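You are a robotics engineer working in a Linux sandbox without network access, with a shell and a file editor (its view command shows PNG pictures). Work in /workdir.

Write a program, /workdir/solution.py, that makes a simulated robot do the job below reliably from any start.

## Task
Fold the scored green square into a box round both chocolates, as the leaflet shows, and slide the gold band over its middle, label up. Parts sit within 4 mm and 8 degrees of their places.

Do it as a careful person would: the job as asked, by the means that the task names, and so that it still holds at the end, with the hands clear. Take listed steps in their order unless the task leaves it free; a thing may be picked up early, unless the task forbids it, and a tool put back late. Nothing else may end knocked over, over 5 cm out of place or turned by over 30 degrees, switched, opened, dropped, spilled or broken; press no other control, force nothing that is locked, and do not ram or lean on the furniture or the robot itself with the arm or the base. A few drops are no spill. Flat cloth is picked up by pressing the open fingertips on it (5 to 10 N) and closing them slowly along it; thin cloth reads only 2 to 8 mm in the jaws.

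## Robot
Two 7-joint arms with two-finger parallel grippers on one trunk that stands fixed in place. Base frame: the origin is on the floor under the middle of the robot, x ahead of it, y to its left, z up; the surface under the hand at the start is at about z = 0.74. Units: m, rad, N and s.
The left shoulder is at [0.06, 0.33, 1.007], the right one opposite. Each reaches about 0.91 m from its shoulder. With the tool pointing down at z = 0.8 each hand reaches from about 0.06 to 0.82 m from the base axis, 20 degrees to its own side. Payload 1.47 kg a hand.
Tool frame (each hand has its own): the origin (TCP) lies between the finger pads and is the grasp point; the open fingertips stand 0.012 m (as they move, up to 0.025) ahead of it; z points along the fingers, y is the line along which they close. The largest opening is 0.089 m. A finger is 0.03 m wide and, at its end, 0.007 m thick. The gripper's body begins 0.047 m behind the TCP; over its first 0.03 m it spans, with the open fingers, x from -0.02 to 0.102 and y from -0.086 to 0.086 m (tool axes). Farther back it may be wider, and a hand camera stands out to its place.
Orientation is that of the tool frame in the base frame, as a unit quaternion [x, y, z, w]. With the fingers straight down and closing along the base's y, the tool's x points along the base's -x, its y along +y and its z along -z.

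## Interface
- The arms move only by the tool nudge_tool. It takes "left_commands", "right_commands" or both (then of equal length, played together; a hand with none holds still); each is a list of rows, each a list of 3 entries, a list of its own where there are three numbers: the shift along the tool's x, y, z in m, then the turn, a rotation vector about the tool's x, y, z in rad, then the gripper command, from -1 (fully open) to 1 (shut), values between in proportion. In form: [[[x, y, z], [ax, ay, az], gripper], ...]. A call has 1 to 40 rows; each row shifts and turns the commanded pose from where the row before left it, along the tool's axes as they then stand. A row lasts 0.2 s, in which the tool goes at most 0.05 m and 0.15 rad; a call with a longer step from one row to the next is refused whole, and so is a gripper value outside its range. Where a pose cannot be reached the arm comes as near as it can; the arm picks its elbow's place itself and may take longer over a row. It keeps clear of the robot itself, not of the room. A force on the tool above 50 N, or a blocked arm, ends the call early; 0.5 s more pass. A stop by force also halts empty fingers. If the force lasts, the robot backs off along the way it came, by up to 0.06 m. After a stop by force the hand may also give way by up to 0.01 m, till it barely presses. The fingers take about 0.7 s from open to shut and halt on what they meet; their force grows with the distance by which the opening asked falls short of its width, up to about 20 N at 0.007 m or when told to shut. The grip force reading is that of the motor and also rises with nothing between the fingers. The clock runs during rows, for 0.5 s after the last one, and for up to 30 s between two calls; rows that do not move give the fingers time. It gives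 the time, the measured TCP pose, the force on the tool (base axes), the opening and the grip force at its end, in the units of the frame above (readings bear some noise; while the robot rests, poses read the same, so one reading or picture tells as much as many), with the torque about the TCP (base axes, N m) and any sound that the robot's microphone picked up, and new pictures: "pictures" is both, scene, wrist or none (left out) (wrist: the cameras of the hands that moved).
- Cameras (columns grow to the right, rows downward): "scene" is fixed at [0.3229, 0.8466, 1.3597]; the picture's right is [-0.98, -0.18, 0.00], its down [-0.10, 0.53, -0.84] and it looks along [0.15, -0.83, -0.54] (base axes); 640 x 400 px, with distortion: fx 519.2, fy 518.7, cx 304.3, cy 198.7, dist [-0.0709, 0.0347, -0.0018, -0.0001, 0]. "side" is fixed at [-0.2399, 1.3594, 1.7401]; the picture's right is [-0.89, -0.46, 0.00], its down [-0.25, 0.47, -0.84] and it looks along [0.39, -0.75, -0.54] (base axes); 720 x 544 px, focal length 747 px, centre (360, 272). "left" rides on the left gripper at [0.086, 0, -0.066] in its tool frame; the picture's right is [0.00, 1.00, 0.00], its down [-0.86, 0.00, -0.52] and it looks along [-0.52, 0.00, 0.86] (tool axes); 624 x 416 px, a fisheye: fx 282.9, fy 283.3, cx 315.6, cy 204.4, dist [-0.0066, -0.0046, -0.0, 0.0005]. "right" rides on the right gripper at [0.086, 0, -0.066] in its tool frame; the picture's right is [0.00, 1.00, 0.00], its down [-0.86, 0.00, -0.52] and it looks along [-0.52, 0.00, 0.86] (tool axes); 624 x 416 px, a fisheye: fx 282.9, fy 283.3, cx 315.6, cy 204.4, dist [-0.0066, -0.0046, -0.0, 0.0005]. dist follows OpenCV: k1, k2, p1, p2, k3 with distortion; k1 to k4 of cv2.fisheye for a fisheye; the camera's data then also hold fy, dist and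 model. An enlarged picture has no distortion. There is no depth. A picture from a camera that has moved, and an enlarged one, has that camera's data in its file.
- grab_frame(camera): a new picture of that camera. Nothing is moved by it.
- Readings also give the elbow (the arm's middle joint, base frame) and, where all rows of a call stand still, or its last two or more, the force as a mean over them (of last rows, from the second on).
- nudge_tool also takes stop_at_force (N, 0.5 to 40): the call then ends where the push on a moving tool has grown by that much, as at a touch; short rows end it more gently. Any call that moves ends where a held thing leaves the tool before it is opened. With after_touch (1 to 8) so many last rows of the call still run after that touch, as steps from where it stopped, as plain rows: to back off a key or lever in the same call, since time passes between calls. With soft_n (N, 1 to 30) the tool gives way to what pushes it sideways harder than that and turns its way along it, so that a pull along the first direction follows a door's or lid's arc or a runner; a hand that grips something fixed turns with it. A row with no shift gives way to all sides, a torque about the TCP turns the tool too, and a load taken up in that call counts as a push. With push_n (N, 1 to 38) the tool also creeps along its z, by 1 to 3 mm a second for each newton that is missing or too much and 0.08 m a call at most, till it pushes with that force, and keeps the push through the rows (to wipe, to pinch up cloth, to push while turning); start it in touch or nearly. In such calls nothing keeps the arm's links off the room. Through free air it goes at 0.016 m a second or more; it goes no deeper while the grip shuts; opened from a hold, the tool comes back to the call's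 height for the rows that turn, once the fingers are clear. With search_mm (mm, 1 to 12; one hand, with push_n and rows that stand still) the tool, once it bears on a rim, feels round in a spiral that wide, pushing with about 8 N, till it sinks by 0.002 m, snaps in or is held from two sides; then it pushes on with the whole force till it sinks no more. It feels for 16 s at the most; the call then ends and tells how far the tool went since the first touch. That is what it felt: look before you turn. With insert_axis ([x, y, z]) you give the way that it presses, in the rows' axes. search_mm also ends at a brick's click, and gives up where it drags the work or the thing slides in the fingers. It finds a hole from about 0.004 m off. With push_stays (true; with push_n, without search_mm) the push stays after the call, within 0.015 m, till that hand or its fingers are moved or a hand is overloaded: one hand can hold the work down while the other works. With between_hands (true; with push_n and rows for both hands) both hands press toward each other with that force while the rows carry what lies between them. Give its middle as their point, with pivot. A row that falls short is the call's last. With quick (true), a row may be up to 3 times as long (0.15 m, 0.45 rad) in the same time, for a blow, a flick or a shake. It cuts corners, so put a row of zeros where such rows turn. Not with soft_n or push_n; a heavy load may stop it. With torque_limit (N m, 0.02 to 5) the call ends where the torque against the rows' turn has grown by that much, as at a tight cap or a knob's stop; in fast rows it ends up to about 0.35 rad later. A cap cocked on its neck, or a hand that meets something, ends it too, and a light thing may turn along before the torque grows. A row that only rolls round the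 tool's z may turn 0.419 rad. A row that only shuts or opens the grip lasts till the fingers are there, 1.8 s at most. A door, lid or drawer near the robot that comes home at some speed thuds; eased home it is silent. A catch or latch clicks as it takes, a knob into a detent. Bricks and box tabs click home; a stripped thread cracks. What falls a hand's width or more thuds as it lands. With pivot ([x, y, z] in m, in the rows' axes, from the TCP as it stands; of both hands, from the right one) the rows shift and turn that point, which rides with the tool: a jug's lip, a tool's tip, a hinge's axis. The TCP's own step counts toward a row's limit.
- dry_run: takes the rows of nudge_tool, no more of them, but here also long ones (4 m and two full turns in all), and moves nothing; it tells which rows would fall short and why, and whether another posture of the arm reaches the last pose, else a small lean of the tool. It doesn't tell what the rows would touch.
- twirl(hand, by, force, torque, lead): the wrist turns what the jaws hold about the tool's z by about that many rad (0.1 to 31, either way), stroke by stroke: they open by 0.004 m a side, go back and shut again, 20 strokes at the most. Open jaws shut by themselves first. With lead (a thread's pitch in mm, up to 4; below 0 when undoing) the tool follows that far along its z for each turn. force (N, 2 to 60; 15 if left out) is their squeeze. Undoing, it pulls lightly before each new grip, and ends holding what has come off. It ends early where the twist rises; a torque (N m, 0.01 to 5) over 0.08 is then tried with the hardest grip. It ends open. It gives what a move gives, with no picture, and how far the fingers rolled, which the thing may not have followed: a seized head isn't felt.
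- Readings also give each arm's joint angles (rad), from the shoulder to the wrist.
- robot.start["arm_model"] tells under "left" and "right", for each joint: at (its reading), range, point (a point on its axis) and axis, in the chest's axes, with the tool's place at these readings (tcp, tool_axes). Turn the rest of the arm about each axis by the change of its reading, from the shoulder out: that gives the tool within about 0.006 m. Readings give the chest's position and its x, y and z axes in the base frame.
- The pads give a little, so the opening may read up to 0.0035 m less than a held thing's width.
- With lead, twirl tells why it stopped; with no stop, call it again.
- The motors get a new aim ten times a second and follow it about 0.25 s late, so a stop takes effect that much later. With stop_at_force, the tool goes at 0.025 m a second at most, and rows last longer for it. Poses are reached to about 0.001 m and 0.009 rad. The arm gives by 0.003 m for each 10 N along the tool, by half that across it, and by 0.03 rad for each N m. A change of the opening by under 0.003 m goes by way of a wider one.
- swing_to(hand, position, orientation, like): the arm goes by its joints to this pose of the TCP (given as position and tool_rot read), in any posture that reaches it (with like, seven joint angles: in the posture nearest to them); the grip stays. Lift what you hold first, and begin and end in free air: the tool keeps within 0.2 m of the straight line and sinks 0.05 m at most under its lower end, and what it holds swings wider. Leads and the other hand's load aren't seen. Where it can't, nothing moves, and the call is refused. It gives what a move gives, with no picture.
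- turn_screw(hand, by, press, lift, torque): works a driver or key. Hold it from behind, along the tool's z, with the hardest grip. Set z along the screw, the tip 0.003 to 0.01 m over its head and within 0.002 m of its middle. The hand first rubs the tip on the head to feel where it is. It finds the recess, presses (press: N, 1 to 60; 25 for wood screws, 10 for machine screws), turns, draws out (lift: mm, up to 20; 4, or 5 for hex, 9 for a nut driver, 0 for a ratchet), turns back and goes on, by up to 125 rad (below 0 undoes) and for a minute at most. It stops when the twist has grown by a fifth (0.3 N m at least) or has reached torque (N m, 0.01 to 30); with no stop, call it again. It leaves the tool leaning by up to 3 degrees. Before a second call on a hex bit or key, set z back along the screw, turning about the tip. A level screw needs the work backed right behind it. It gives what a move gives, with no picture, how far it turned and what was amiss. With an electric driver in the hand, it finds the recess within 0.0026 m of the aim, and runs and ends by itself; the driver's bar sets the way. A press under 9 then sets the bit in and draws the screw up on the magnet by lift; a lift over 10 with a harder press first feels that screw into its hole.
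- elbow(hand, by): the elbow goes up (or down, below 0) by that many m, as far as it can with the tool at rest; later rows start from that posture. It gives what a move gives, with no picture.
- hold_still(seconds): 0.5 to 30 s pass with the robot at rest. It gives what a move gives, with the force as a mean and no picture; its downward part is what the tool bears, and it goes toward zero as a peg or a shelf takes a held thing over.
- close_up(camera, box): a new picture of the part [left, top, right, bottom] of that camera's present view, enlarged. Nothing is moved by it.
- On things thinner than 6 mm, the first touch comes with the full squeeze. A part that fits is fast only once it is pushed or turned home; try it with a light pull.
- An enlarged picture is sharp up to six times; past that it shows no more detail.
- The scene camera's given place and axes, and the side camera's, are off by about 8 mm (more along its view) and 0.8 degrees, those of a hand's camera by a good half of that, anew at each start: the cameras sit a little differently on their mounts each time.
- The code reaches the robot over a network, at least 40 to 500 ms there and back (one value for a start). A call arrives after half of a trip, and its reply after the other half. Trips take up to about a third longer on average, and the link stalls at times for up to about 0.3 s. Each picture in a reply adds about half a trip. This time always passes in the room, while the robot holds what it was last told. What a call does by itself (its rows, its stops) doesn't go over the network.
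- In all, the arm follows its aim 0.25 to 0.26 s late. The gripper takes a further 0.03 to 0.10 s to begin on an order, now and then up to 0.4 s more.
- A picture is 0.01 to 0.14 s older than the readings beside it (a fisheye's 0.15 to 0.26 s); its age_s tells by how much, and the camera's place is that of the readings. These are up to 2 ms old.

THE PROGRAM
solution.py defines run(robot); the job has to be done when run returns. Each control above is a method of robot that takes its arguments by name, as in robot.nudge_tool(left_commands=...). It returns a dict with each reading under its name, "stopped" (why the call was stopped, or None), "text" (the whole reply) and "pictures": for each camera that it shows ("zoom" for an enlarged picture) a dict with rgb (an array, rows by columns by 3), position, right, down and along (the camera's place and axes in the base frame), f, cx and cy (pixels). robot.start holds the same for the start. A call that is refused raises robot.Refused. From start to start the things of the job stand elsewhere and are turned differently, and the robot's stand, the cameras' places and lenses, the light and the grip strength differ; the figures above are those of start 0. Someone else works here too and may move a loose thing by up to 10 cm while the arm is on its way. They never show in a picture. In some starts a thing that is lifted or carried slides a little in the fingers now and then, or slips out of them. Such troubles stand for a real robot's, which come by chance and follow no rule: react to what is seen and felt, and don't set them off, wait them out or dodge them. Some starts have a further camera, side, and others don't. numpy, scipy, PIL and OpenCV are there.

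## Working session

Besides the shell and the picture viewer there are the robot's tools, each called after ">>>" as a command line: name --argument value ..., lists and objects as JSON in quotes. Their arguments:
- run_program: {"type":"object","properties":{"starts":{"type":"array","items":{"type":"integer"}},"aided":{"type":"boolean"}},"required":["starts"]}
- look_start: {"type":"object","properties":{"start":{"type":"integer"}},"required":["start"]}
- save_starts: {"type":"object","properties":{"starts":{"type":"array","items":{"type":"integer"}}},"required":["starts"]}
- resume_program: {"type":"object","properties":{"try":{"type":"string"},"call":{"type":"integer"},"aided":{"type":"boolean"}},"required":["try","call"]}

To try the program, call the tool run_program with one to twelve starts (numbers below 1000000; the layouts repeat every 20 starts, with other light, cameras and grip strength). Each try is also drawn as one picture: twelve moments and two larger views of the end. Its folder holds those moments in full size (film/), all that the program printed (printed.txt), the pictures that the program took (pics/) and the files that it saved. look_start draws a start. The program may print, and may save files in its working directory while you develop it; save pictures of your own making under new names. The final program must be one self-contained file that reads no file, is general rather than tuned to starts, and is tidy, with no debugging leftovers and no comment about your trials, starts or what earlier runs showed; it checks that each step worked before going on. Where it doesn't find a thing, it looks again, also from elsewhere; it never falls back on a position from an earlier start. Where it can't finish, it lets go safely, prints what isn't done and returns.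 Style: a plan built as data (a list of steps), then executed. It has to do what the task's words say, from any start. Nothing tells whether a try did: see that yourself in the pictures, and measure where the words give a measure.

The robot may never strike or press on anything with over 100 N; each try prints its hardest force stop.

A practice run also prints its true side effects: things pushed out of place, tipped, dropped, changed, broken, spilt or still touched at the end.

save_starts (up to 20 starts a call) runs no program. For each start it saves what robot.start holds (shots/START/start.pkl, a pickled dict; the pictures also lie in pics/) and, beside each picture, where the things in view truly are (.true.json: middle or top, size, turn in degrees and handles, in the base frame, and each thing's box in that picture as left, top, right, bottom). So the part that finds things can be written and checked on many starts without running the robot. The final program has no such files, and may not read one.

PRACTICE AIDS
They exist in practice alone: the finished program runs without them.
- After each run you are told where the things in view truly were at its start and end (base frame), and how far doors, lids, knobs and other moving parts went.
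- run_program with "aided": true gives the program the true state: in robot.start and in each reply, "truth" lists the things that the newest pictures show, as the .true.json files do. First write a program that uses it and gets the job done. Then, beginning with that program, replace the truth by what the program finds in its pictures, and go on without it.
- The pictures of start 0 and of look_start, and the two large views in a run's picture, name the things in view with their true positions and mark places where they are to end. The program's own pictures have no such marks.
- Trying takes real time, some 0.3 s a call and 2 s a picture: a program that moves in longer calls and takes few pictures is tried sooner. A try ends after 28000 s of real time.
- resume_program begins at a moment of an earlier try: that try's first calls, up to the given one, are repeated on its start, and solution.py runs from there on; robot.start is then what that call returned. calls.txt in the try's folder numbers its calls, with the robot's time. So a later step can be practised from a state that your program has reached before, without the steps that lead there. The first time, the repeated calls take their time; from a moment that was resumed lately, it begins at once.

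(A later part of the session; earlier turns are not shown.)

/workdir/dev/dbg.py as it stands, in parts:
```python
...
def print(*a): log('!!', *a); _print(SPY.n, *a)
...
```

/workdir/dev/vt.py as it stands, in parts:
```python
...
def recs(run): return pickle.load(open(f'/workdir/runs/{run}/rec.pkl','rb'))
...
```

>>> run_program --starts '[20,21,22,23,25,26]' --aided true

```text
start 20: the program ran to its end; ended at 668 s after 379 calls; force stops 0; side effects: none; picture: runs/036_start20/film.png
truly, at the start (base frame, m): scored green square middle [0.494, 0.251, 0.741], turned 82.0 degrees; gold paper band middle [0.381, -0.065, 0.764], turned 91.0 degrees; round chocolate middle [0.375, -0.165, 0.749], turned 154.0 degrees; round chocolate middle [0.309, 0.045, 0.749], turned 43.0 degrees; scored green square back point middle [0.422, 0.261, 0.751], turned to 16.0 degrees (shut 90.0, open 0.0); scored green square left point middle [0.483, 0.17, 0.749], turned to 16.0 degrees (shut 90.0, open 0.0); scored green square left back tab middle [0.448, 0.201, 0.746], turned to 22.0 degrees (shut 90.0, open 0.0); scored green square back wall middle [0.449, 0.257, 0.743], turned to 9.0 degrees (shut 90.0, open 0.0); scored green square left wall middle [0.486, 0.193, 0.743], turned to 8.9 degrees (shut 90.0, open 0.0); scored green square left front tab middle [0.524, 0.19, 0.746], turned to 22.0 degrees (shut 90.0, open 0.0); scored green square front point middle [0.566, 0.241, 0.751], turned to 16.0 degrees (shut 86.0, open 0.0); scored green square front wall middle [0.539, 0.244, 0.743], turned to 9.0 degrees (shut 90.0, open 0.0); scored green square right back tab middle [0.463, 0.311, 0.746], turned to 22.0 degrees (shut 90.0, open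 0.0); scored green square right wall middle [0.502, 0.308, 0.743], turned to 8.9 degrees (shut 90.0, open 0.0); scored green square right front tab middle [0.54, 0.3, 0.746], turned to 22.0 degrees (shut 90.0, open 0.0); scored green square right point middle [0.505, 0.331, 0.749], turned to 16.0 degrees (shut 90.0, open 0.0)
truly, at the end (base frame, m): scored green square middle [0.413, 0.305, 0.74], turned 101.0 degrees; gold paper band middle [0.381, -0.065, 0.764], turned 91.0 degrees; round chocolate middle [0.415, 0.282, 0.75], turned 175.0 degrees; round chocolate middle [0.309, 0.045, 0.749], turned 43.0 degrees; scored green square back point middle [0.366, 0.296, 0.78], turned to -1.6 degrees (shut 90.0, open 0.0); scored green square right point middle [0.399, 0.375, 0.767], turned to 18.0 degrees (shut 90.0, open 0.0); scored green square right back tab middle [0.372, 0.346, 0.754], turned to 80.1 degrees (shut 90.0, open 0.0); scored green square back wall middle [0.377, 0.298, 0.753], turned to 68.4 degrees (shut 90.0, open 0.0); scored green square front point middle [0.456, 0.313, 0.781], turned to -1.2 degrees (shut 86.0, open 0.0); scored green square right wall middle [0.402, 0.359, 0.749], turned to 39.4 degrees (shut 90.0, open 0.0); scored green square right front tab middle [0.435, 0.358, 0.754], turned to 83.7 degrees (shut 90.0, open 0.0); scored green square left back tab middle [0.391, 0.252, 0.754], turned to 79.7 degrees (shut 90.0, open 0.0); scored green square front wall middle [0.448, 0.312, 0.754], turned to 74.1 degrees (shut 90.0, open 0.0); scored green square left point middle [0.426, 0.235, 0.767], turned to 18.0 degrees (shut 90.0, open 0.0); scored green square left wall middle [0.423, 0.251, 0.749], turned to 39.3 degrees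 (shut 90.0, open 0.0); scored green square left front tab middle [0.453, 0.264, 0.754], turned to 81.8 degrees (shut 90.0, open 0.0)
truly, parts that move: scored green square back point turns from 90 (shut) to 0 (open) degrees: 16 at the start, -10.2 to 20.1 on the way, -1.6 at the end; scored green square left point turns from 90 (shut) to 0 (open) degrees: 16 at the start, 16 to 19.8 on the way, 18 at the end; scored green square left back tab turns from 90 (shut) to 0 (open) degrees: 22 at the start, 22 to 144.2 on the way, 79.7 at the end; scored green square back wall turns from 90 (shut) to 0 (open) degrees: 9 at the start, 3.5 to 134.3 on the way, 68.4 at the end; scored green square left wall turns from 90 (shut) to 0 (open) degrees: 8.9 at the start, 4.6 to 93.7 on the way, 39.3 at the end; scored green square left front tab turns from 90 (shut) to 0 (open) degrees: 22 at the start, 22 to 146.4 on the way, 81.8 at the end; scored green square front point turns from 86 (shut) to 0 (open) degrees: 16 at the start, -10.1 to 21.5 on the way, -1.2 at the end; scored green square front wall turns from 90 (shut) to 0 (open) degrees: 9 at the start, 5 to 135.1 on the way, 74.1 at the end
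274 lay in the second chocolate: it found no way there; nothing moved
309 lay in the second chocolate: it found no way there; nothing moved
344 lay in the second chocolate: it found no way there; nothing moved
379 lay in the second chocolate: it found no way there; nothing moved
379 Not done: lay in the second chocolate; fold in the left short point; fold in the right short point; fold over the long points; slide the band on; let go of the box; square the ends and check the box

start 21: the program ran to its end; ended at 932 s after 514 calls; force stops 0; side effects: none; picture: runs/036_start21/film.png
truly, at the start (base frame, m): scored green square middle [0.492, 0.241, 0.741], turned -19.0 degrees; gold paper band middle [0.38, -0.011, 0.764], turned 38.0 degrees; round chocolate middle [0.441, -0.102, 0.755], turned 80.0 degrees; round chocolate middle [0.56, 0.046, 0.749], turned 96.0 degrees; swap trimmings board middle [0.418, -0.092, 0.743], turned -96.0 degrees; scored green square left point middle [0.416, 0.268, 0.749], turned to 16.0 degrees (shut 90.0, open 0.0); scored green square left front tab middle [0.427, 0.223, 0.746], turned to 22.0 degrees (shut 90.0, open 0.0); scored green square left wall middle [0.437, 0.26, 0.743], turned to 8.9 degrees (shut 90.0, open 0.0); scored green square front point middle [0.468, 0.172, 0.751], turned to 16.0 degrees (shut 86.0, open 0.0); scored green square left back tab middle [0.453, 0.296, 0.746], turned to 22.0 degrees (shut 90.0, open 0.0); scored green square front wall middle [0.477, 0.198, 0.743], turned to 9.0 degrees (shut 90.0, open 0.0); scored green square back point middle [0.516, 0.31, 0.751], turned to 16.0 degrees (shut 90.0, open 0.0); scored green square back wall middle [0.507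, 0.284, 0.743], turned to 9.0 degrees (shut 90.0, open 0.0); scored green square right front tab middle [0.531, 0.186, 0.746], turned to 22.0 degrees (shut 90.0, open 0.0); scored green square right wall middle [0.547, 0.221, 0.743], turned to 8.9 degrees (shut 90.0, open 0.0); scored green square right back tab middle [0.557, 0.259, 0.746], turned to 22.0 degrees (shut 90.0, open 0.0)
truly, at the end (base frame, m): scored green square middle [0.42, 0.31, 0.742], turned -76.0 degrees; gold paper band middle [0.419, 0.31, 0.758], turned 103.0 degrees; round chocolate middle [0.414, 0.328, 0.751], turned 81.0 degrees; scored green square left point middle [0.411, 0.341, 0.768], turned to 86.2 degrees (shut 90.0, open 0.0); scored green square left wall middle [0.408, 0.353, 0.755], turned to 91.5 degrees (shut 90.0, open 0.0); scored green square right point middle [0.428, 0.277, 0.768], turned to 88.0 degrees (shut 90.0, open 0.0); scored green square right wall middle [0.431, 0.266, 0.755], turned to 89.7 degrees (shut 90.0, open 0.0); scored green square left back tab middle [0.44, 0.352, 0.752], turned to 89.7 degrees (shut 90.0, open 0.0); scored green square right front tab middle [0.399, 0.267, 0.753], turned to 89.7 degrees (shut 90.0, open 0.0); scored green square left front tab middle [0.381, 0.337, 0.752], turned to 89.7 degrees (shut 90.0, open 0.0); scored green square right back tab middle [0.458, 0.282, 0.753], turned to 89.7 degrees (shut 90.0, open 0.0); scored green square back point middle [0.436, 0.314, 0.771], turned to 82.9 degrees (shut 90.0, open 0.0); scored green square front point middle [0.404, 0.305, 0.77], turned to 87.5 degrees (shut 86.0, open 0.0); scored green square back wall middle [0.45, 0.317, 0.755], turned to 91.0 degrees (shut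 90.0, open 0.0); scored green square front wall middle [0.389, 0.302, 0.755], turned to 91.0 degrees (shut 90.0, open 0.0); swap trimmings board middle [0.418, -0.092, 0.743], turned -96.0 degrees
truly, parts that move: scored green square left point turns from 90 (shut) to 0 (open) degrees: 16 at the start, 16 to 110.2 on the way, 86.2 at the end; scored green square left front tab turns from 90 (shut) to 0 (open) degrees: 22 at the start, 22 to 137.7 on the way, 89.7 at the end; scored green square left wall turns from 90 (shut) to 0 (open) degrees: 8.9 at the start, 2.3 to 96.5 on the way, 91.5 at the end; scored green square front point turns from 86 (shut) to 0 (open) degrees: 16 at the start, 1.7 to 91.5 on the way, 87.5 at the end; scored green square left back tab turns from 90 (shut) to 0 (open) degrees: 22 at the start, 22 to 142.2 on the way, 89.7 at the end; scored green square front wall turns from 90 (shut) to 0 (open) degrees: 9 at the start, 0 to 128.6 on the way, 91 at the end; scored green square back point turns from 90 (shut) to 0 (open) degrees: 16 at the start, -6 to 88.2 on the way, 82.9 at the end; scored green square back wall turns from 90 (shut) to 0 (open) degrees: 9 at the start, 0 to 131.6 on the way, 91 at the end
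514 The box is folded round both chocolates, with the band on its middle.

start 22: the program ran to its end; ended at 195 s after 143 calls; force stops 0; side effects: none; picture: runs/036_start22/film.png
truly, at the start (base frame, m): scored green square middle [0.348, 0.141, 0.741], turned 67.0 degrees; gold paper band middle [0.34, -0.015, 0.758], turned -33.0 degrees; round chocolate middle [0.389, -0.142, 0.755], turned -124.0 degrees; round chocolate middle [0.557, -0.145, 0.753], turned 67.0 degrees; scored green square right point middle [0.379, 0.216, 0.749], turned to 16.0 degrees (shut 90.0, open 0.0); scored green square right front tab middle [0.405, 0.177, 0.746], turned to 22.0 degrees (shut 90.0, open 0.0); scored green square right wall middle [0.37, 0.194, 0.743], turned to 8.9 degrees (shut 90.0, open 0.0); scored green square front point middle [0.415, 0.113, 0.751], turned to 16.0 degrees (shut 86.0, open 0.0); scored green square right back tab middle [0.334, 0.207, 0.746], turned to 22.0 degrees (shut 90.0, open 0.0); scored green square front wall middle [0.39, 0.123, 0.743], turned to 9.0 degrees (shut 90.0, open 0.0); swap trimmings board middle [0.46, -0.104, 0.743], turned -123.0 degrees; scored green square back wall middle [0.306, 0.159, 0.743], turned to 9.0 degrees (shut 90.0, open 0.0); scored green square back point middle [0.281, 0.169, 0.751], turned to 16.0 degrees (shut 90.0, open 0.0); scored green square left front tab middle [0.362, 0.075, 0.746], turned to 22.0 degrees (shut 90.0, open 0.0); scored green square left wall middle [0.325, 0.088, 0.743], turned to 8.9 degrees (shut 90.0, open 0.0); swap box leaflet middle [0.758, 0.168, 0.873], turned -86.0 degrees
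truly, at the end (base frame, m): scored green square middle [0.348, 0.141, 0.741], turned 67.0 degrees; gold paper band middle [0.34, -0.015, 0.758], turned -33.0 degrees; round chocolate middle [0.389, -0.142, 0.755], turned -124.0 degrees; round chocolate middle [0.557, -0.145, 0.753], turned 67.0 degrees; scored green square right back tab middle [0.334, 0.207, 0.746], turned to 22.0 degrees (shut 90.0, open 0.0); scored green square back point middle [0.281, 0.169, 0.751], turned to 16.0 degrees (shut 90.0, open 0.0); scored green square right point middle [0.379, 0.216, 0.749], turned to 16.0 degrees (shut 90.0, open 0.0); scored green square back wall middle [0.306, 0.159, 0.743], turned to 9.0 degrees (shut 90.0, open 0.0); scored green square right wall middle [0.37, 0.194, 0.743], turned to 8.9 degrees (shut 90.0, open 0.0); scored green square right front tab middle [0.405, 0.177, 0.746], turned to 22.0 degrees (shut 90.0, open 0.0); scored green square left back tab middle [0.291, 0.105, 0.746], turned to 22.0 degrees (shut 90.0, open 0.0); scored green square front wall middle [0.39, 0.123, 0.743], turned to 9.0 degrees (shut 90.0, open 0.0); scored green square left wall middle [0.325, 0.088, 0.743], turned to 8.9 degrees (shut 90.0, open 0.0); scored green square front point middle [0.415, 0.113, 0.751], turned to 16.0 degrees (shut 86.0, open 0.0); scored green square left point middle [0.316, 0.066, 0.749], turned to 16.0 degrees (shut 90.0, open 0.0); scored green square left front tab middle [0.362, 0.075, 0.746], turned to 22.0 degrees (shut 90.0, open 0.0)
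truly, parts that move: scored green square right point turns from 90 (shut) to 0 (open) degrees: 16 at the start, 16 to 16 on the way, 16 at the end; scored green square right front tab turns from 90 (shut) to 0 (open) degrees: 22 at the start, 22 to 22 on the way, 22 at the end; scored green square right wall turns from 90 (shut) to 0 (open) degrees: 8.9 at the start, 8.9 to 8.9 on the way, 8.9 at the end; scored green square front point turns from 86 (shut) to 0 (open) degrees: 16 at the start, 16 to 16 on the way, 16 at the end; scored green square right back tab turns from 90 (shut) to 0 (open) degrees: 22 at the start, 22 to 22 on the way, 22 at the end; scored green square front wall turns from 90 (shut) to 0 (open) degrees: 9 at the start, 9 to 9 on the way, 9 at the end; scored green square back wall turns from 90 (shut) to 0 (open) degrees: 9 at the start, 9 to 9 on the way, 9 at the end; scored green square back point turns from 90 (shut) to 0 (open) degrees: 16 at the start, 16 to 16 on the way, 16 at the end
53 true the left camera: the left hand did not get through (out of reach)
83 true the left camera: the left hand did not get through (out of reach)
113 true the left camera: the left hand did not get through (out of reach)
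143 true the left camera: the left hand did not get through (out of reach)
143 Not done: true the left camera; find the chocolates and the band; clear the work place; bring the card to the work place; fold the left tabs; fold the right tabs; raise the right short wall; raise the left short wall; raise the far long wall; raise the near long wall; lay in the first chocolate; lay in the second chocolate; fold in the left short point; fold in the right short point; fold over the long points; slide the band on; let go of the box; square the ends and check the box

start 23: the program ran to its end; ended at 1216 s after 592 calls; force stops 0; side effects: none; picture: runs/036_start23/film.png
truly, at the start (base frame, m): scored green square middle [0.459, 0.186, 0.741], turned 6.0 degrees; gold paper band middle [0.377, 0.007, 0.764], turned 5.0 degrees; round chocolate middle [0.448, -0.154, 0.749], turned 171.0 degrees; round chocolate middle [0.46, 0.031, 0.755], turned -74.0 degrees; scored green square back point middle [0.45, 0.258, 0.751], turned to 16.0 degrees (shut 90.0, open 0.0); scored green square back wall middle [0.454, 0.231, 0.743], turned to 9.0 degrees (shut 90.0, open 0.0); scored green square left back tab middle [0.399, 0.218, 0.746], turned to 22.0 degrees (shut 90.0, open 0.0); scored green square left point middle [0.378, 0.176, 0.749], turned to 16.0 degrees (shut 90.0, open 0.0); scored green square right back tab middle [0.509, 0.23, 0.746], turned to 22.0 degrees (shut 90.0, open 0.0); scored green square left wall middle [0.401, 0.179, 0.743], turned to 8.9 degrees (shut 90.0, open 0.0); scored green square left front tab middle [0.408, 0.141, 0.746], turned to 22.0 degrees (shut 90.0, open 0.0); scored green square front wall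 middle [0.464, 0.14, 0.743], turned to 9.0 degrees (shut 90.0, open 0.0); scored green square right wall middle [0.516, 0.192, 0.743], turned to 8.9 degrees (shut 90.0, open 0.0); scored green square right point middle [0.539, 0.195, 0.749], turned to 16.0 degrees (shut 90.0, open 0.0); scored green square front point middle [0.467, 0.113, 0.751], turned to 16.0 degrees (shut 86.0, open 0.0); scored green square right front tab middle [0.518, 0.154, 0.746], turned to 22.0 degrees (shut 90.0, open 0.0)
truly, at the end (base frame, m): scored green square middle [0.417, 0.311, 0.742], turned -74.0 degrees; gold paper band middle [0.417, 0.309, 0.758], turned 104.0 degrees; round chocolate middle [0.421, 0.289, 0.751], turned -165.0 degrees; round chocolate middle [0.409, 0.328, 0.751], turned -86.0 degrees; scored green square left point middle [0.408, 0.341, 0.768], turned to 84.2 degrees (shut 90.0, open 0.0); scored green square left wall middle [0.405, 0.353, 0.755], turned to 93.4 degrees (shut 90.0, open 0.0); scored green square right point middle [0.426, 0.278, 0.768], turned to 87.8 degrees (shut 90.0, open 0.0); scored green square right wall middle [0.429, 0.267, 0.755], turned to 89.8 degrees (shut 90.0, open 0.0); scored green square left back tab middle [0.436, 0.353, 0.752], turned to 89.8 degrees (shut 90.0, open 0.0); scored green square left front tab middle [0.378, 0.337, 0.752], turned to 89.8 degrees (shut 90.0, open 0.0); scored green square right front tab middle [0.397, 0.268, 0.753], turned to 89.9 degrees (shut 90.0, open 0.0); scored green square right back tab middle [0.456, 0.284, 0.753], turned to 89.9 degrees (shut 90.0, open 0.0); scored green square back point middle [0.432, 0.315, 0.771], turned to 82.9 degrees (shut 90.0, open 0.0); scored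 green square front point middle [0.401, 0.306, 0.77], turned to 87.4 degrees (shut 86.0, open 0.0); swap trimmings board middle [0.407, -0.038, 0.743], turned -65.0 degrees; scored green square back wall middle [0.447, 0.319, 0.755], turned to 91.0 degrees (shut 90.0, open 0.0)
truly, parts that move: scored green square back point turns from 90 (shut) to 0 (open) degrees: 16 at the start, -9.2 to 87.4 on the way, 82.9 at the end; scored green square back wall turns from 90 (shut) to 0 (open) degrees: 9 at the start, 2.7 to 135.6 on the way, 91 at the end; scored green square left back tab turns from 90 (shut) to 0 (open) degrees: 22 at the start, 22 to 147.5 on the way, 89.8 at the end; scored green square left point turns from 90 (shut) to 0 (open) degrees: 16 at the start, 16 to 110.4 on the way, 84.2 at the end; scored green square right back tab turns from 90 (shut) to 0 (open) degrees: 22 at the start, 22 to 147.5 on the way, 89.9 at the end; scored green square left wall turns from 90 (shut) to 0 (open) degrees: 8.9 at the start, 4.3 to 96.1 on the way, 93.4 at the end; scored green square left front tab turns from 90 (shut) to 0 (open) degrees: 22 at the start, 22 to 144.3 on the way, 89.8 at the end; scored green square front wall turns from 90 (shut) to 0 (open) degrees: 9 at the start, 2.8 to 134.1 on the way, 91 at the end
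592 The box is folded round both chocolates, with the band on its middle.

start 25: the program ran to its end; ended at 211 s after 141 calls; force stops 0; side effects: none; picture: runs/036_start25/film.png
truly, at the start (base frame, m): scored green square middle [0.312, 0.187, 0.741], turned -146.0 degrees; gold paper band middle [0.328, -0.185, 0.764], turned 168.0 degrees; round chocolate middle [0.517, -0.143, 0.753], turned -176.0 degrees; round chocolate middle [0.506, 0.005, 0.749], turned 64.0 degrees; scored green square left back tab middle [0.38, 0.186, 0.746], turned to 22.0 degrees (shut 90.0, open 0.0); scored green square back point middle [0.353, 0.127, 0.751], turned to 16.0 degrees (shut 90.0, open 0.0); scored green square left point middle [0.379, 0.233, 0.749], turned to 16.0 degrees (shut 90.0, open 0.0); swap trimmings board middle [0.41, -0.156, 0.743], turned -93.0 degrees; scored green square left wall middle [0.36, 0.219, 0.743], turned to 8.9 degrees (shut 90.0, open 0.0); scored green square back wall middle [0.338, 0.149, 0.743], turned to 9.0 degrees (shut 90.0, open 0.0); scored green square left front tab middle [0.336, 0.25, 0.746], turned to 22.0 degrees (shut 90.0, open 0.0); scored green square right back tab middle [0.288, 0.124, 0.746], turned to 22.0 degrees (shut 90.0, open 0.0); scored green square front wall middle [0.287, 0.225, 0.743], turned to 9.0 degrees (shut 90.0, open 0.0); swap box leaflet middle [0.702, 0.138, 0.873], turned -79.0 degrees; scored green square right wall middle [0.264, 0.154, 0.743], turned to 8.9 degrees (shut 90.0, open 0.0); scored green square front point middle [0.271, 0.247, 0.751], turned to 16.0 degrees (shut 86.0, open 0.0)
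truly, at the end (base frame, m): scored green square middle [0.312, 0.187, 0.741], turned -146.0 degrees; gold paper band middle [0.328, -0.185, 0.764], turned 168.0 degrees; round chocolate middle [0.517, -0.143, 0.753], turned -176.0 degrees; round chocolate middle [0.506, 0.005, 0.749], turned 64.0 degrees; scored green square front point middle [0.271, 0.247, 0.751], turned to 16.0 degrees (shut 86.0, open 0.0); scored green square front wall middle [0.287, 0.225, 0.743], turned to 9.0 degrees (shut 90.0, open 0.0); scored green square left front tab middle [0.336, 0.25, 0.746], turned to 22.0 degrees (shut 90.0, open 0.0); scored green square right front tab middle [0.245, 0.188, 0.746], turned to 22.0 degrees (shut 90.0, open 0.0); scored green square left wall middle [0.36, 0.219, 0.743], turned to 8.9 degrees (shut 90.0, open 0.0); scored green square left point middle [0.379, 0.233, 0.749], turned to 16.0 degrees (shut 90.0, open 0.0); scored green square right wall middle [0.264, 0.154, 0.743], turned to 8.9 degrees (shut 90.0, open 0.0); scored green square right point middle [0.245, 0.141, 0.749], turned to 16.0 degrees (shut 90.0, open 0.0); scored green square left back tab middle [0.38, 0.186, 0.746], turned to 22.0 degrees (shut 90.0, open 0.0); scored green square back wall middle [0.338, 0.149, 0.743], turned to 9.0 degrees (shut 90.0, open 0.0); scored green square right back tab middle [0.288, 0.124, 0.746], turned to 22.0 degrees (shut 90.0, open 0.0); scored green square back point middle [0.353, 0.127, 0.751], turned to 16.0 degrees (shut 90.0, open 0.0)
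truly, parts that move: scored green square left back tab turns from 90 (shut) to 0 (open) degrees: 22 at the start, 22 to 22 on the way, 22 at the end; scored green square back point turns from 90 (shut) to 0 (open) degrees: 16 at the start, 16 to 16 on the way, 16 at the end; scored green square left point turns from 90 (shut) to 0 (open) degrees: 16 at the start, 16 to 16 on the way, 16 at the end; scored green square left wall turns from 90 (shut) to 0 (open) degrees: 8.9 at the start, 8.9 to 8.9 on the way, 8.9 at the end; scored green square back wall turns from 90 (shut) to 0 (open) degrees: 9 at the start, 9 to 9 on the way, 9 at the end; scored green square left front tab turns from 90 (shut) to 0 (open) degrees: 22 at the start, 22 to 22 on the way, 22 at the end; scored green square right back tab turns from 90 (shut) to 0 (open) degrees: 22 at the start, 22 to 22 on the way, 22 at the end; scored green square front wall turns from 90 (shut) to 0 (open) degrees: 9 at the start, 9 to 9 on the way, 9 at the end
53 true the left camera: the left hand did not get through (out of reach)
83 true the left camera: the left hand did not get through (out of reach)
112 true the left camera: the left hand did not get through (out of reach)
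141 true the left camera: the left hand did not get through (out of reach)
141 Not done: true the left camera; find the chocolates and the band; clear the work place; bring the card to the work place; fold the left tabs; fold the right tabs; raise the right short wall; raise the left short wall; raise the far long wall; raise the near long wall; lay in the first chocolate; lay in the second chocolate; fold in the left short point; fold in the right short point; fold over the long points; slide the band on; let go of the box; square the ends and check the box

start 26: the program ran to its end; ended at 1127 s after 573 calls; force stops 0; side effects: none; picture: runs/036_start26/film.png
truly, at the start (base frame, m): scored green square middle [0.468, 0.176, 0.741], turned -175.0 degrees; gold paper band middle [0.353, -0.163, 0.764], turned 150.0 degrees; round chocolate middle [0.588, -0.118, 0.749], turned -153.0 degrees; round chocolate middle [0.355, -0.019, 0.755], turned 0.0 degrees; scored green square front point middle [0.462, 0.249, 0.751], turned to 16.0 degrees (shut 86.0, open 0.0); scored green square left front tab middle [0.52, 0.219, 0.746], turned to 22.0 degrees (shut 90.0, open 0.0); scored green square front wall middle [0.464, 0.222, 0.743], turned to 9.0 degrees (shut 90.0, open 0.0); scored green square left point middle [0.549, 0.183, 0.749], turned to 16.0 degrees (shut 90.0, open 0.0); scored green square left wall middle [0.525, 0.181, 0.743], turned to 8.9 degrees (shut 90.0, open 0.0); scored green square right front tab middle [0.409, 0.21, 0.746], turned to 22.0 degrees (shut 90.0, open 0.0); scored green square left back tab middle [0.526, 0.142, 0.746], turned to 22.0 degrees (shut 90.0, open 0.0); scored green square right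 wall middle [0.41, 0.171, 0.743], turned to 8.9 degrees (shut 90.0, open 0.0); scored green square right point middle [0.387, 0.169, 0.749], turned to 16.0 degrees (shut 90.0, open 0.0); scored green square back wall middle [0.471, 0.131, 0.743], turned to 9.0 degrees (shut 90.0, open 0.0); scored green square back point middle [0.474, 0.103, 0.751], turned to 16.0 degrees (shut 90.0, open 0.0); scored green square right back tab middle [0.416, 0.133, 0.746], turned to 22.0 degrees (shut 90.0, open 0.0)
truly, at the end (base frame, m): scored green square middle [0.419, 0.325, 0.741], turned 109.0 degrees; gold paper band middle [0.418, 0.333, 0.758], turned 105.0 degrees; round chocolate middle [0.425, 0.302, 0.751], turned -81.0 degrees; round chocolate middle [0.413, 0.34, 0.751], turned -15.0 degrees; scored green square right point middle [0.409, 0.355, 0.769], turned to 86.1 degrees (shut 90.0, open 0.0); scored green square right back tab middle [0.379, 0.349, 0.753], turned to 90.1 degrees (shut 90.0, open 0.0); scored green square right wall middle [0.405, 0.367, 0.755], turned to 91.6 degrees (shut 90.0, open 0.0); scored green square back point middle [0.404, 0.319, 0.769], turned to 87.4 degrees (shut 90.0, open 0.0); scored green square back wall middle [0.389, 0.314, 0.755], turned to 91.1 degrees (shut 90.0, open 0.0); scored green square front point middle [0.435, 0.329, 0.771], turned to 82.9 degrees (shut 86.0, open 0.0); scored green square right front tab middle [0.437, 0.368, 0.753], turned to 89.9 degrees (shut 90.0, open 0.0); scored green square left point middle [0.43, 0.294, 0.767], turned to 83.3 degrees (shut 90.0, open 0.0); scored green square front wall middle [0.45, 0.334, 0.755], turned to 91.0 degrees (shut 90.0, open 0.0); scored green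 square left back tab middle [0.402, 0.281, 0.751], turned to 90.1 degrees (shut 90.0, open 0.0); swap trimmings board middle [0.442, -0.086, 0.743], turned -91.0 degrees; scored green square left wall middle [0.433, 0.283, 0.754], turned to 94.3 degrees (shut 90.0, open 0.0)
truly, parts that move: scored green square front point turns from 86 (shut) to 0 (open) degrees: 16 at the start, -12.7 to 87.7 on the way, 82.9 at the end; scored green square left front tab turns from 90 (shut) to 0 (open) degrees: 22 at the start, 22 to 146.8 on the way, 89.8 at the end; scored green square front wall turns from 90 (shut) to 0 (open) degrees: 9 at the start, 0 to 135.3 on the way, 91 at the end; scored green square left point turns from 90 (shut) to 0 (open) degrees: 16 at the start, 16 to 108.1 on the way, 83.3 at the end; scored green square left wall turns from 90 (shut) to 0 (open) degrees: 8.9 at the start, 5.4 to 96.3 on the way, 94.3 at the end; scored green square right front tab turns from 90 (shut) to 0 (open) degrees: 22 at the start, 22 to 147 on the way, 89.9 at the end; scored green square left back tab turns from 90 (shut) to 0 (open) degrees: 22 at the start, 22 to 145.3 on the way, 90.1 at the end; scored green square right wall turns from 90 (shut) to 0 (open) degrees: 8.9 at the start, 2 to 96.5 on the way, 91.6 at the end
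499 slide the band on: the card is not where it was, or not in the shape it should have
526 slide the band on: it found no way there; nothing moved
548 slide the band on: it found no way there; nothing moved
570 slide the band on: it found no way there; nothing moved
573 Not done: slide the band on; let go of the box; square the ends and check the box
```

```bash
cd /workdir; python3 dev/layouts.py 2>/dev/null | head -24; for s in 22 25; do echo; grep -v "true " runs/036_start$s/log.txt | head -14 | cut -c1-260; sed -n 22,34p runs/036_start$s/elbows.txt | cut -c1-130; done
```

```text
== find the green square (call 0, 0 s)
    SHORT 53 gaze<calibrate<attempt<attempt<run<run<<module>< [(array([297.5, 231.2, 898.4]), [0.644, -2.012, -1.478, 3.159, -1.218, 1.344, -0.286])] 
    SHORT 83 gaze<calibrate<attempt<attempt<run<run<<module>< [(array([298.9, 232.3, 895.7]), [0.616, -2.018, -1.522, 3.161, -1.237, 1.347, -0.318])] 
    SHORT 113 gaze<calibrate<attempt<attempt<run<run<<module>< [(array([297.6, 231.7, 898.8]), [0.628, -2.018, -1.487, 3.164, -1.223, 1.346, -0.297])] 
    SHORT 143 gaze<calibrate<attempt<attempt<run<run<<module>< [(array([297.9, 231.4, 898.3]), [0.641, -2.014, -1.48, 3.163, -1.223, 1.344, -0.29])] 
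38 gaze<calibrate<attempt<attempt l [390,560,990] e[80,362,1304] q[-0.6,-0.1,-0.2,2.1,0.5,1.4,-2.2] r [354,112,859] e[220,-294,125
41 gaze<calibrate<attempt<attempt l [390,560,990] e[80,362,1304] q[-0.6,-0.1,-0.2,2.1,0.5,1.4,-2.2] r [363,58,814] e[276,-402,1202
42 tuck_elbow<gaze<calibrate<atte l [390,560,990] e[80,362,1304] q[-0.6,-0.1,-0.2,2.1,0.5,1.4,-2.2] r [363,59,814] e[182,-283,1273
45 leave_work<settle<go_home<cali l [390,560,990] e[80,362,1304] q[-0.6,-0.1,-0.2,2.1,0.5,1.4,-2.2] r [363,59,913] e[94,-295,1302]
46 swing<settle<go_home<calibrate l [390,560,990] e[80,362,1304] q[-0.6,-0.1,-0.2,2.1,0.5,1.4,-2.2] r [420,-250,1000] e[-2,-315,12
47 jaws<calibrate<attempt<attempt l [390,560,990] e[80,362,1304] q[-0.6,-0.1,-0.2,2.1,0.5,1.4,-2.2] r [420,-250,1000] e[0,-316,129
48 leave_work<settle<go_and_gaze< l [390,560,990] e[80,362,1304] q[-0.6,-0.1,-0.2,2.1,0.5,1.4,-2.2] r [420,-250,1000] e[0,-316,129
49 swing<settle<go_and_gaze<calib l [325,267,910] e[-23,285,1292] q[-0.5,-0.5,0.0,2.9,0.9,1.3,-2.4] r [420,-250,1000] e[0,-316,129
50 gaze<go_and_gaze<calibrate<att l [326,267,836] e[49,326,1305] q[-0.4,-0.2,0.0,2.9,1.1,1.1,-2.6] r [420,-250,1000] e[0,-316,1298
53 gaze<calibrate<attempt<attempt l [298,231,898] e[-121,530,886] q[0.6,-2.0,-1.5,3.2,-1.2,1.3,-0.3] r [420,-250,1000] e[0,-316,12
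54 leave_work<settle<go_home<look l [383,491,910] e[-109,577,995] q[0.8,-1.7,-1.4,2.4,-0.9,1.4,-0.9] r [420,-250,1000] e[0,-316,12
55 leave_work<settle<go_home<look l [383,491,910] e[-106,577,991] q[0.8,-1.7,-1.4,2.4,-0.9,1.4,-0.9] r [420,-250,1000] e[0,-316,12
56 swing<settle<go_home<look_roun l [390,560,990] e[82,360,1302] q[-0.6,-0.1,-0.2,2.1,0.5,1.4,-2.2] r [420,-250,1000] e[-3,-317,12

== find the green square (call 0, 0 s)
    SHORT 53 gaze<calibrate<attempt<attempt<run<run<<module>< [(array([267.3, 283. , 888.9]), [0.185, -2.019, -1.527, 3.161, -0.962, 1.506, -0.724])] 
    SHORT 83 gaze<calibrate<attempt<attempt<run<run<<module>< [(array([264.9, 285.6, 885.6]), [0.138, -2.019, -1.564, 3.163, -0.965, 1.524, -0.771])] 
    SHORT 112 gaze<calibrate<attempt<attempt<run<run<<module>< [(array([264.2, 285.4, 888.6]), [0.159, -2.018, -1.517, 3.164, -0.941, 1.517, -0.737])] 
    SHORT 141 gaze<calibrate<attempt<attempt<run<run<<module>< [(array([263. , 284.8, 889.8]), [0.178, -2.012, -1.503, 3.157, -0.929, 1.517, -0.73])] 
38 gaze<calibrate<attempt<attempt l [390,560,990] e[82,362,1302] q[-0.6,-0.1,-0.2,2.1,0.5,1.4,-2.2] r [316,154,858] e[257,-282,122
41 gaze<calibrate<attempt<attempt l [390,560,990] e[82,359,1303] q[-0.6,-0.1,-0.2,2.1,0.5,1.4,-2.2] r [324,100,814] e[291,-376,119
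44 leave_work<settle<go_home<cali l [390,560,990] e[82,361,1302] q[-0.6,-0.1,-0.2,2.1,0.5,1.4,-2.2] r [324,99,911] e[262,-428,1207
45 tuck_elbow<leave_work<settle<g l [390,560,990] e[78,361,1302] q[-0.6,-0.1,-0.2,2.1,0.5,1.4,-2.2] r [324,100,910] e[114,-305,129
46 swing<settle<go_home<calibrate l [390,560,990] e[78,361,1302] q[-0.6,-0.1,-0.2,2.1,0.5,1.4,-2.2] r [420,-250,1000] e[-4,-314,12
47 jaws<calibrate<attempt<attempt l [390,560,990] e[78,361,1302] q[-0.6,-0.1,-0.2,2.1,0.5,1.4,-2.2] r [420,-250,1000] e[-3,-309,12
48 leave_work<settle<go_and_gaze< l [390,560,990] e[78,361,1302] q[-0.6,-0.1,-0.2,2.1,0.5,1.4,-2.2] r [420,-250,1000] e[-3,-309,12
49 swing<settle<go_and_gaze<calib l [290,312,910] e[-18,276,1286] q[-0.6,-0.5,-0.1,2.9,0.7,1.4,-2.4] r [420,-250,1000] e[-3,-309,1
50 gaze<go_and_gaze<calibrate<att l [290,312,835] e[44,322,1304] q[-0.6,-0.2,-0.1,2.9,0.8,1.2,-2.7] r [420,-250,1000] e[-3,-309,12
53 gaze<calibrate<attempt<attempt l [267,283,889] e[-193,431,883] q[0.2,-2.0,-1.5,3.2,-1.0,1.5,-0.7] r [420,-250,1000] e[-3,-309,1
54 leave_work<settle<go_home<look l [381,493,909] e[-104,575,1004] q[0.8,-1.6,-1.4,2.4,-0.8,1.4,-1.0] r [420,-250,1000] e[-3,-309,
55 leave_work<settle<go_home<look l [381,492,909] e[-108,575,1004] q[0.8,-1.6,-1.4,2.4,-0.8,1.4,-1.0] r [420,-250,1000] e[-3,-309,
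56 swing<settle<go_home<look_roun l [390,560,990] e[83,361,1305] q[-0.7,-0.1,-0.2,2.1,0.5,1.4,-2.2] r [420,-250,1000] e[-3,-309,12
```

```bash
cd /workdir; grep -n -A14 "second choc" runs/036_start20/log.txt | head -24 | cut -c1-200; awk '$1>=262 && $1<=276' runs/036_start20/elbows.txt | cut -c1-200; sed -n 270,275p runs/036_start20/calls.txt | cut -c1-300; echo; sed -n '/fold over the long/,$p' runs/036_start26/log.txt | cut -c1-220 | head -70
```

```text
71:== lay in the second chocolate (call 261, 495 s)
72-  268 pack_chocolate<attempt  81  81  79  80 |  41  38 |  15  17 |  69  73 |  -2   0 @[412.8 305.3 101.5] F[[0,0,0],[0,0,0]]
73-      true                    80  84  80  82 |  39  39 |  18  18 |  68  74 |  -2  -1 d[-0.2  0.3  0.5] choc [[-23, 3]]
74:!! lay in the second chocolate: it found no way there; nothing moved
75-    loose [array([308. ,  44.6, 748.6])] [380.1 -65.9 763.3  91.1   0.   -0.3]
76-  303 pack_chocolate<attempt  81  81  78  80 |  40  39 |  16  18 |  69  73 |  -2  -0 @[412.9 305.4 101.6] F[[0,0,-1],[0,1,1]]
77-      true                    80  84  80  82 |  39  39 |  18  18 |  68  74 |  -2  -1 d[-0.1  0.4  0.6] choc [[-23, 3]]
78:!! lay in the second chocolate: it found no way there; nothing moved
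79-    loose [array([308. ,  44.8, 748.1])] [379.8 -65.8 762.7  91.6   0.    0.2]
80-  338 pack_chocolate<attempt  81  81  79  80 |  41  38 |  15  17 |  69  73 |  -1   0 @[412.9 305.4 101.5] F[[1,0,0],[-1,0,1]]
81-      true                    80  84  80  82 |  39  39 |  18  18 |  68  74 |  -2  -1 d[-0.1  0.4  0.5] choc [[-23, 3]]
82:!! lay in the second chocolate: it found no way there; nothing moved
83-    loose [array([307.9,  44.8, 748.1])] [380.1 -65.9 762.7  91.7   0.   -0.7]
84-  373 pack_chocolate<attempt  81  81  78  80 |  41  38 |  15  17 |  69  73 |  -2  -0 @[412.5 305.3 101.6] F[[0,0,0],[0,1,0]]
85-      true                    80  84  80  82 |  39  39 |  18  18 |  68  74 |  -2  -1 d[-0.5  0.3  0.6] choc [[-23, 2]]
86:!! lay in the second chocolate: it found no way there; nothing moved
87:!! Not done: lay in the second chocolate; fold in the left short point; fold in the right short point; fold over the long points; slide the band on; let go of the box; square the ends and check the
262 leave_work<settle<go_home<pack l [390,560,990] e[82,360,1303] q[-0.6,-0.1,-0.3,2.1,0.5,1.4,-2.2] r [447,118,907] e[179,-258,1270] q[0.4,0.3,0.3,2.0,0.7,0.7,-1.6]
263 leave_work<settle<go_home<pack l [390,560,990] e[82,360,1303] q[-0.6,-0.1,-0.3,2.1,0.5,1.4,-2.2] r [447,118,907] e[179,-258,1270] q[0.4,0.3,0.3,2.0,0.7,0.7,-1.6]
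264 swing<settle<go_home<pack_choc l [390,560,990] e[82,360,1303] q[-0.6,-0.1,-0.3,2.1,0.5,1.4,-2.2] r [420,-250,1000] e[-1,-318,1298] q[-0.1,-0.4,0.2,2.3,0.3,1.2,-1.6]
265 leave_work<settle<stand_by<pac l [390,560,990] e[82,360,1303] q[-0.6,-0.1,-0.3,2.1,0.5,1.4,-2.2] r [420,-250,1000] e[2,-315,1298] q[-0.1,-0.4,0.2,2.3,0.3,1.2,-1.6]
266 swing<settle<stand_by<pack_cho l [382,492,910] e[112,379,1296] q[-0.6,0.1,-0.3,2.2,0.6,1.4,-2.5] r [421,-250,1000] e[-1,-315,1297] q[-0.1,-0.4,0.2,2.3,0.3,1.2,-1.6]
269 jaws<grasp_chocolate<pack_choc l [382,492,910] e[110,380,1295] q[-0.6,0.1,-0.3,2.2,0.6,1.4,-2.5] r [420,-250,1000] e[-1,-315,1297] q[-0.1,-0.4,0.2,2.3,0.3,1.2,-1.6]
270 leave_work<settle<go_and_gaze< l [382,492,910] e[110,380,1295] q[-0.6,0.1,-0.3,2.2,0.6,1.4,-2.5] r [420,-250,1000] e[-1,-315,1297] q[-0.1,-0.4,0.2,2.3,0.3,1.2,-1.6]
272 leave_work<settle<go_and_gaze< l [382,492,910] e[110,380,1295] q[-0.6,0.1,-0.3,2.2,0.6,1.4,-2.5] r [420,-250,1000] e[-1,-315,1297] q[-0.1,-0.4,0.2,2.3,0.3,1.2,-1.6]
273 settle<go_and_gaze<grasp_choco l [326,345,950] e[-24,287,1290] q[-0.5,-0.5,-0.1,2.7,0.7,1.4,-2.3] r [420,-250,1000] e[-2,-319,1297] q[-0.1,-0.4,0.2,2.3,0.3,1.2,-1.6]
275 leave_work<settle<go_home<look l [383,494,950] e[96,374,1298] q[-0.6,0.0,-0.3,2.2,0.6,1.5,-2.4] r [420,-250,1000] e[-2,-319,1297] q[-0.1,-0.4,0.2,2.3,0.3,1.2,-1.6]
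276 leave_work<settle<go_home<look l [383,493,950] e[97,374,1301] q[-0.6,0.0,-0.3,2.2,0.6,1.5,-2.4] r [420,-250,1000] e[-2,-319,1297] q[-0.1,-0.4,0.2,2.3,0.3,1.2,-1.6]
270 508.2 s nudge_tool
271 509.5 s nudge_tool
272 511.2 s nudge_tool
273 513.2 s nudge_tool
274 514.2 s nudge_tool
275 515.5 s swing_to

== fold over the long points (call 414, 835 s)
  431 fold_long_points<attem  90  90  90  90 |  96  95 |  65  65 |  92  91 |  55  47 @[418.5 308.2 104.3] F[[0,0,1],[-1,-1,0]]
      true                   112 112 112 112 |  94  96 |  65  64 |  92  92 |  56  47 d[-0.5  1.2 -0.7] choc [[-23, 0], [19, -1]]
    bare 0.05
    bare 0.05
== slide the band on (call 431, 877 s)
    band [ 352.7 -163.1  764.2  149.1   -1.4    0.6] 0.90 err [-0.3 -0.1  0.2] -0.9 tilt 0
    band [ 352.7 -163.3  764.   149.    -1.5    0.8] 0.92 err [-0.3 -0.3  0. ] -1.0 tilt 0
    squeeze -1 True ask 67.2 w 71.6 f 15.0
    stop 446 set_down<carry_band<slide_band<attempt<attempt<r stopped in row 11 (right hand): the force on the tool changed by as mu
    band [451.4 177.8 757.5 -76.2   0.1   0.1] 0.90 err [-0.6  0.8 -0.5] -1.2 tilt 0
    squeeze -1 True ask 66.1 w 71.7 f 20.5
  466 slide_band<attempt<att  90  90  90  90 |  94  95 |  65  65 |  92  92 |  55  47 @[418.8 308.6 104.5] F[[0,0,1],[0,0,0]]
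      true                   112 112 112 112 |  93  96 |  65  64 |  92  92 |  52  46 d[-0.2  1.6 -0.5] choc [[-23, 1], [19, -1]]
    band [441.2 220.  767.1 104.7  -0.3   0. ] 0.93 err [-0.8  0.   0.1] -0.3 tilt 0
    shifted [array([406.1, 355.7, 774.2])]
    slide [  29.8 -115.7   -4.8] [-0.2 -0.2  3.1] left [406.3 355.9 774.3] [ 0.6  0.  -0.5] 64.8
    slide [  28.4 -109.8   -4.4] [ 0.  -4.1  5.1] left [406.1 357.2 774. ] [0.2 2.  0.3] 64.8
    slide [  28.4 -108.    -4.9] [ 0.1 -8.   4.9] left [406.2 360.  774.3] [ 0.3  6.1 -1.4] 64.8
    slide [  30.7 -105.4   -4.5] [  0.8 -11.7   6.5] left [405.7 362.  773.9] [-1.9  9.9 -2.6] 64.8
    slide [ 27.6 -96.6  -4.8] [ -0.5 -10.5   6.3] left [406.4 362.1 774.2] [-0.3  9.1 -2.8] 64.8
    slide [ 27.3 -92.9  -6. ] [  1.  -14.6   7.9] left [406.4 365.  774.5] [-1.  13.6 -2. ] 64.8
    slide [ 25.5 -85.5  -8.6] [  1.6 -16.6   4.4] left [406.4 365.5 774.9] [-1.6 14.5 -0.7] 64.8
    shifted [array([406.2, 355.4, 772.8])]
  488 band_on_box<centre_ban  90  90  90  90 | 108 109 |  83  83 |  91  96 |  85  85 @[416.3 322.9 195.6] F[[0,0,1],[1,0,-3]]
      true                   112 115 112 115 |  93  96 |  85  82 |  92  92 |  87  83 d[-3.7 14.9 88.6] choc [[2, -2]]
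    band [422.6 295.9 759.4 103.4   0.3   0.1] 0.91 err [-0.4 -1.1 -0.6] -0.6 tilt 3
    band on box [ -1.2 -27.7  19.4]
    shifted [array([421. , 330.8, 765.8])]
!! slide the band on: the card is not where it was, or not in the shape it should have
    SHORT 500 let_go<find_band_again<attempt<attempt<run<run<< [(array([421.2, 331.2, 765.8]), [0.867, 1.028, 0.117, 1.299, 1.344, 0.632, -2.021])] 
    stop 501 set_down<let_go<find_band_again<attempt<attempt< stopped in row 3 (right hand): the force on the tool changed by as muc
!! slide the band on: it found no way there; nothing moved
!! slide the band on: it found no way there; nothing moved
!! slide the band on: it found no way there; nothing moved
    SHORT 571 unclamp<let_go<run<run<<module><_run_code<_run_m [(array([407.3, 371.2, 775.2]), [-0.476, 0.278, -0.087, 2.485, 1.051, 1.061, -2.745])] 
!! Not done: slide the band on; let go of the box; square the ends and check the box
```

```bash
cd /workdir; cat src/d_eyes.py; cat > /tmp/a.py <<'E'
exec(open('/workdir/dev/vt.py').read())
run='036_start26'
for r in recs(run):
    if r['n']>=466 and r['n']<=499: print(r['n'],r['name'],[c for c,_ in r['photos']],r['r'])
E
python3 /tmp/a.py
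```

```text
# ---------------------------------------------------------------- finding things

MAP_GRAIN = 2.0
MAP = np.stack(np.meshgrid(np.arange(150, 760, MAP_GRAIN), np.arange(-480, 620, MAP_GRAIN)), -1)
CARD_NUDGE = vec(0.5, 0.5, 0.5, 1, *[2] * 12)
BAND_NUDGE = vec(0.5, 0.5, 1, 1, 2, 2)


def band_parts(band):
    """Three points along the band, each with about 18 mm of it round about."""
    return [band[:3] + heading(band[3] + 90) * along for along in (-22, 0, 22)]


class Eyes:
    """Finds the card, the chocolates and the band in photos."""

    def __init__(self):
        self.mount = {s: np.zeros(6) for s in SIDES}

    def views(self, photos, colour, middle, radius, screen=()):
        return [View(photo, self.mount[photo.side], colour, middle, radius, screen) for photo in photos]

    def blobs(self, photos, colour, height, least_area, most_area):
        """Places of a colour's patches at a height over the table, on which all photos that show them agree."""
        points = np.dstack([MAP, np.full(MAP.shape[:2], TABLE + height)])
        seen, known = np.zeros((2, *MAP.shape[:2]))
        for photo in photos:
            place, axes = photo.pose(self.mount[photo.side])
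            rays = (points - place) @ axes.T
            pixels = photo.pixels(rays)
            clear = (1 - photo.blocked(rays, pixels, self.mount[photo.side])) * (rays[..., 2] > 0)
            clear = clear / np.linalg.norm(rays, axis=2) ** 4
            seen += clear * photo.sample(photo.masks[colour], pixels)
            known += clear
        mask = cv2.morphologyEx((seen > 0.6 * known).astype(np.uint8), cv2.MORPH_CLOSE, np.ones((3, 3), np.uint8))
        _, _, stats, middles = cv2.connectedComponentsWithStats(mask)
        return [vec(*(MAP[0, 0] + middle * MAP_GRAIN), TABLE + height)
                for area, middle in zip(stats[1:, cv2.CC_STAT_AREA] * MAP_GRAIN ** 2, middles[1:]) if least_area < area < most_area]

    def clearest(self, photos, point, count):
        """The photos that show a point best."""
        def rank(photo):
            ray = photo.axes @ (point - photo.position)
            ring = (point + CIRCLE * 30 - photo.position) @ photo.axes.T
            hidden = photo.sample(photo.hidden, photo.pixels(ring[None]), 1.0).mean()
            return np.linalg.norm(ray) * (1 + 3 * hidden) + 1e4 * (ray[2] < 0)
        return sorted(photos, key=rank)[:count]

    @staticmethod
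    def match(views, shape, guess, spread, nudge, **options):
        """A shape fitted to views: its state, the misfit, and how well the outlines agree."""
        def mismatch(state, coarse):
            drawn = shape(state)
            return np.concatenate([view.mismatch(drawn, coarse) for view in views])
        state, misfit = fit(mismatch, np.array(guess, float), np.array(spread, float), nudge, **options)
        agree, in_sight = np.array([view.overlap(shape(state)) for view in views]).T
        return state, misfit, np.average(agree, weights=in_sight + 1e-6) * (in_sight.max() > 0.25)

    def search_card(self, photos, folds, yaws):
        """The card wherever it lies, or None."""
        best = None
        for point in self.blobs(photos, 'green', 8, 2000, 45000):
            views = self.views(self.clearest(photos, point, 1), 'green', point, 140)
            for yaw in yaws:
                found = self.match(views, card_shape, [*point[:2], yaw, 0, *folds], [40, 40, 40, 4] + [0] * 12,
                                   CARD_NUDGE, levels=(16, 8, 4))
                if found[2] > 0.85 and (best is None or found[1] < best[1]):
                    best = found
        return None if best is None else best[0] * (np.arange(16) != 3)

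    def track_card(self, photos, guesses, hinge_spread, screen=()):
        """The card near the likeliest of the guesses, or None."""
        views = self.views(photos, 'green', vec(*guesses[0][:2], TABLE + 15), 125, screen)
        fits = [self.match(views, card_shape, guess, [8, 8, 6, 0, *hinge_spread], CARD_NUDGE) for guess in guesses]
        state, _, agree = min(fits, key=lambda found: found[1])
        return state if agree > 0.87 else None

    def calibrate(self, photos, card):
        """Fit one camera's mount, and the flat card, to its photos; give the card, or None if they disagree."""
        s = photos[0].side
        views = self.views(photos, 'green', vec(*card[:2], TABLE + 5), 130)

        def mismatch(values, coarse):
            drawn = card_shape(values[:16])
            return np.concatenate([view.mismatch(drawn, coarse, values[16:]) for view in views])
        values = np.concatenate([card[:4], FLAT, np.zeros(6)])
        nudge = np.concatenate([CARD_NUDGE, [0.5] * 3, [0.15] * 3])
        rough, _ = fit(mismatch, values, vec(15, 15, 8, 0, *[0] * 12, 6, 6, 6, 0.6, 0.6, 0.6), nudge, levels=(16, 8, 4))
        values, _ = fit(mismatch, values, vec(15, 15, 8, 0, *[1.5] * 12, 6, 6, 6, 0.6, 0.6, 0.6), nudge, levels=(2,), start=rough)
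        for view in views:
            view.mount = values[16:]
        if min(view.overlap(card_shape(values[:16]))[0] for view in views) < 0.94:
            return None
        self.mount[s] = values[16:]
        return values[:16]

    def track_chocolate(self, photos, guess, spread=(10, 10, 3)):
        views = self.views(photos, 'foil', guess, 44)
        state, _, agree = self.match(views, chocolate_shape, guess, spread, vec(0.5, 0.5, 1))
        return state, agree

    def bare_share(self, photo, place):
        """How much of a chocolate that is known to lie at a place shows in a photo."""
        view, = self.views([photo], 'foil', place, 44)
        drawn = view.draw(chocolate_shape(place))
        return (drawn * view.seen).sum() / drawn.sum()

    def track_band(self, photos, guess, spread=(10, 10, 3, 15, 5, 5), shape=band_shape, **options):
        views = self.views(photos, 'gold', guess[:3], 68)
        state, _, agree = self.match(views, shape, guess, spread, BAND_NUDGE, **options)
        return state, agree

    def search_chocolates(self, photos, band):
        """All chocolates that lie on the table, the surest first."""
        found = []
        for point in self.blobs(photos, 'foil', 12, 600, 4500):
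            seeds = [point + offset for offset in [np.zeros(3), *CIRCLE[::4] * 20]]
            for seed in seeds:
                if all(np.linalg.norm(seed - state) > 32 for _, state in found):
                    state, agree = self.track_chocolate(self.clearest(photos, seed, 2), seed)
                    if agree > 0.7 and 4 < state[2] - TABLE < 21 and all(np.linalg.norm(state - other) > 32 for _, other in found):
                        found.append((agree, state))
                    elif seed is seeds[0] and agree < 0.35:
                        break
        return [state for _, state in sorted(found, key=lambda item: -item[0])
                if band is None or min(np.linalg.norm((state - part)[:2]) for part in band_parts(band)) > 24]

    def search_band(self, photos):
        """The band wherever it stands, or None. Its label parts it into two gold patches."""
        points = self.blobs(photos, 'gold', 32, 150, 4500)
        pairs = [(a, b) for i, a in enumerate(points) for b in points[:i] if 35 < np.linalg.norm(a - b) < 70]
        seeds = [((a + b) / 2, np.degrees(np.arctan2(*(a - b)[1::-1])) + 90) for a, b in pairs]
        seeds += [(point, yaw) for point in points for yaw in range(0, 180, 45)]
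        best = (None, 0.7)
        for point, yaw in seeds:
            guess = vec(*point[:2], TABLE + 20, yaw, 0, 0)
            state, agree = self.track_band(self.clearest(photos, point, 2), guess, (15, 15, 3, 30, 0, 4), levels=(8, 4))
            if agree > best[1] and 12 < state[2] - TABLE < 30:
                best = (state, agree)
            if best[1] > 0.85:
                break
        return best[0]

466 track_card [464, 466] [418.8 308.6 104.5   1.   90.   90.   90.   90.   94.   95.   65.   65.   91.8  91.8  55.   47.5]
466 track_band [466] (array([441.2, 220. , 767.1, 104.7,  -0.3,   0. ]), np.float32(0.9300338))
488 track_card [486, 488] None
488 search_card [486, 488] [417.4 323.2 194.7  -0.   90.   90.   90.   90.   95.   95.   83.   83.   91.5  91.5  85.   85. ]
488 track_card [486, 488] [416.3 322.9 195.6   0.   90.   90.   90.   90.  108.  109.5  83.   83.   91.5  96.2  85.   85. ]
488 track_band [486, 488] (array([416.3, 322.9, 759.4, 103.4,   0.3,   0.1]), np.float32(0.90563023))
499 track_card [497, 499] None
499 search_card [497, 499] None
```

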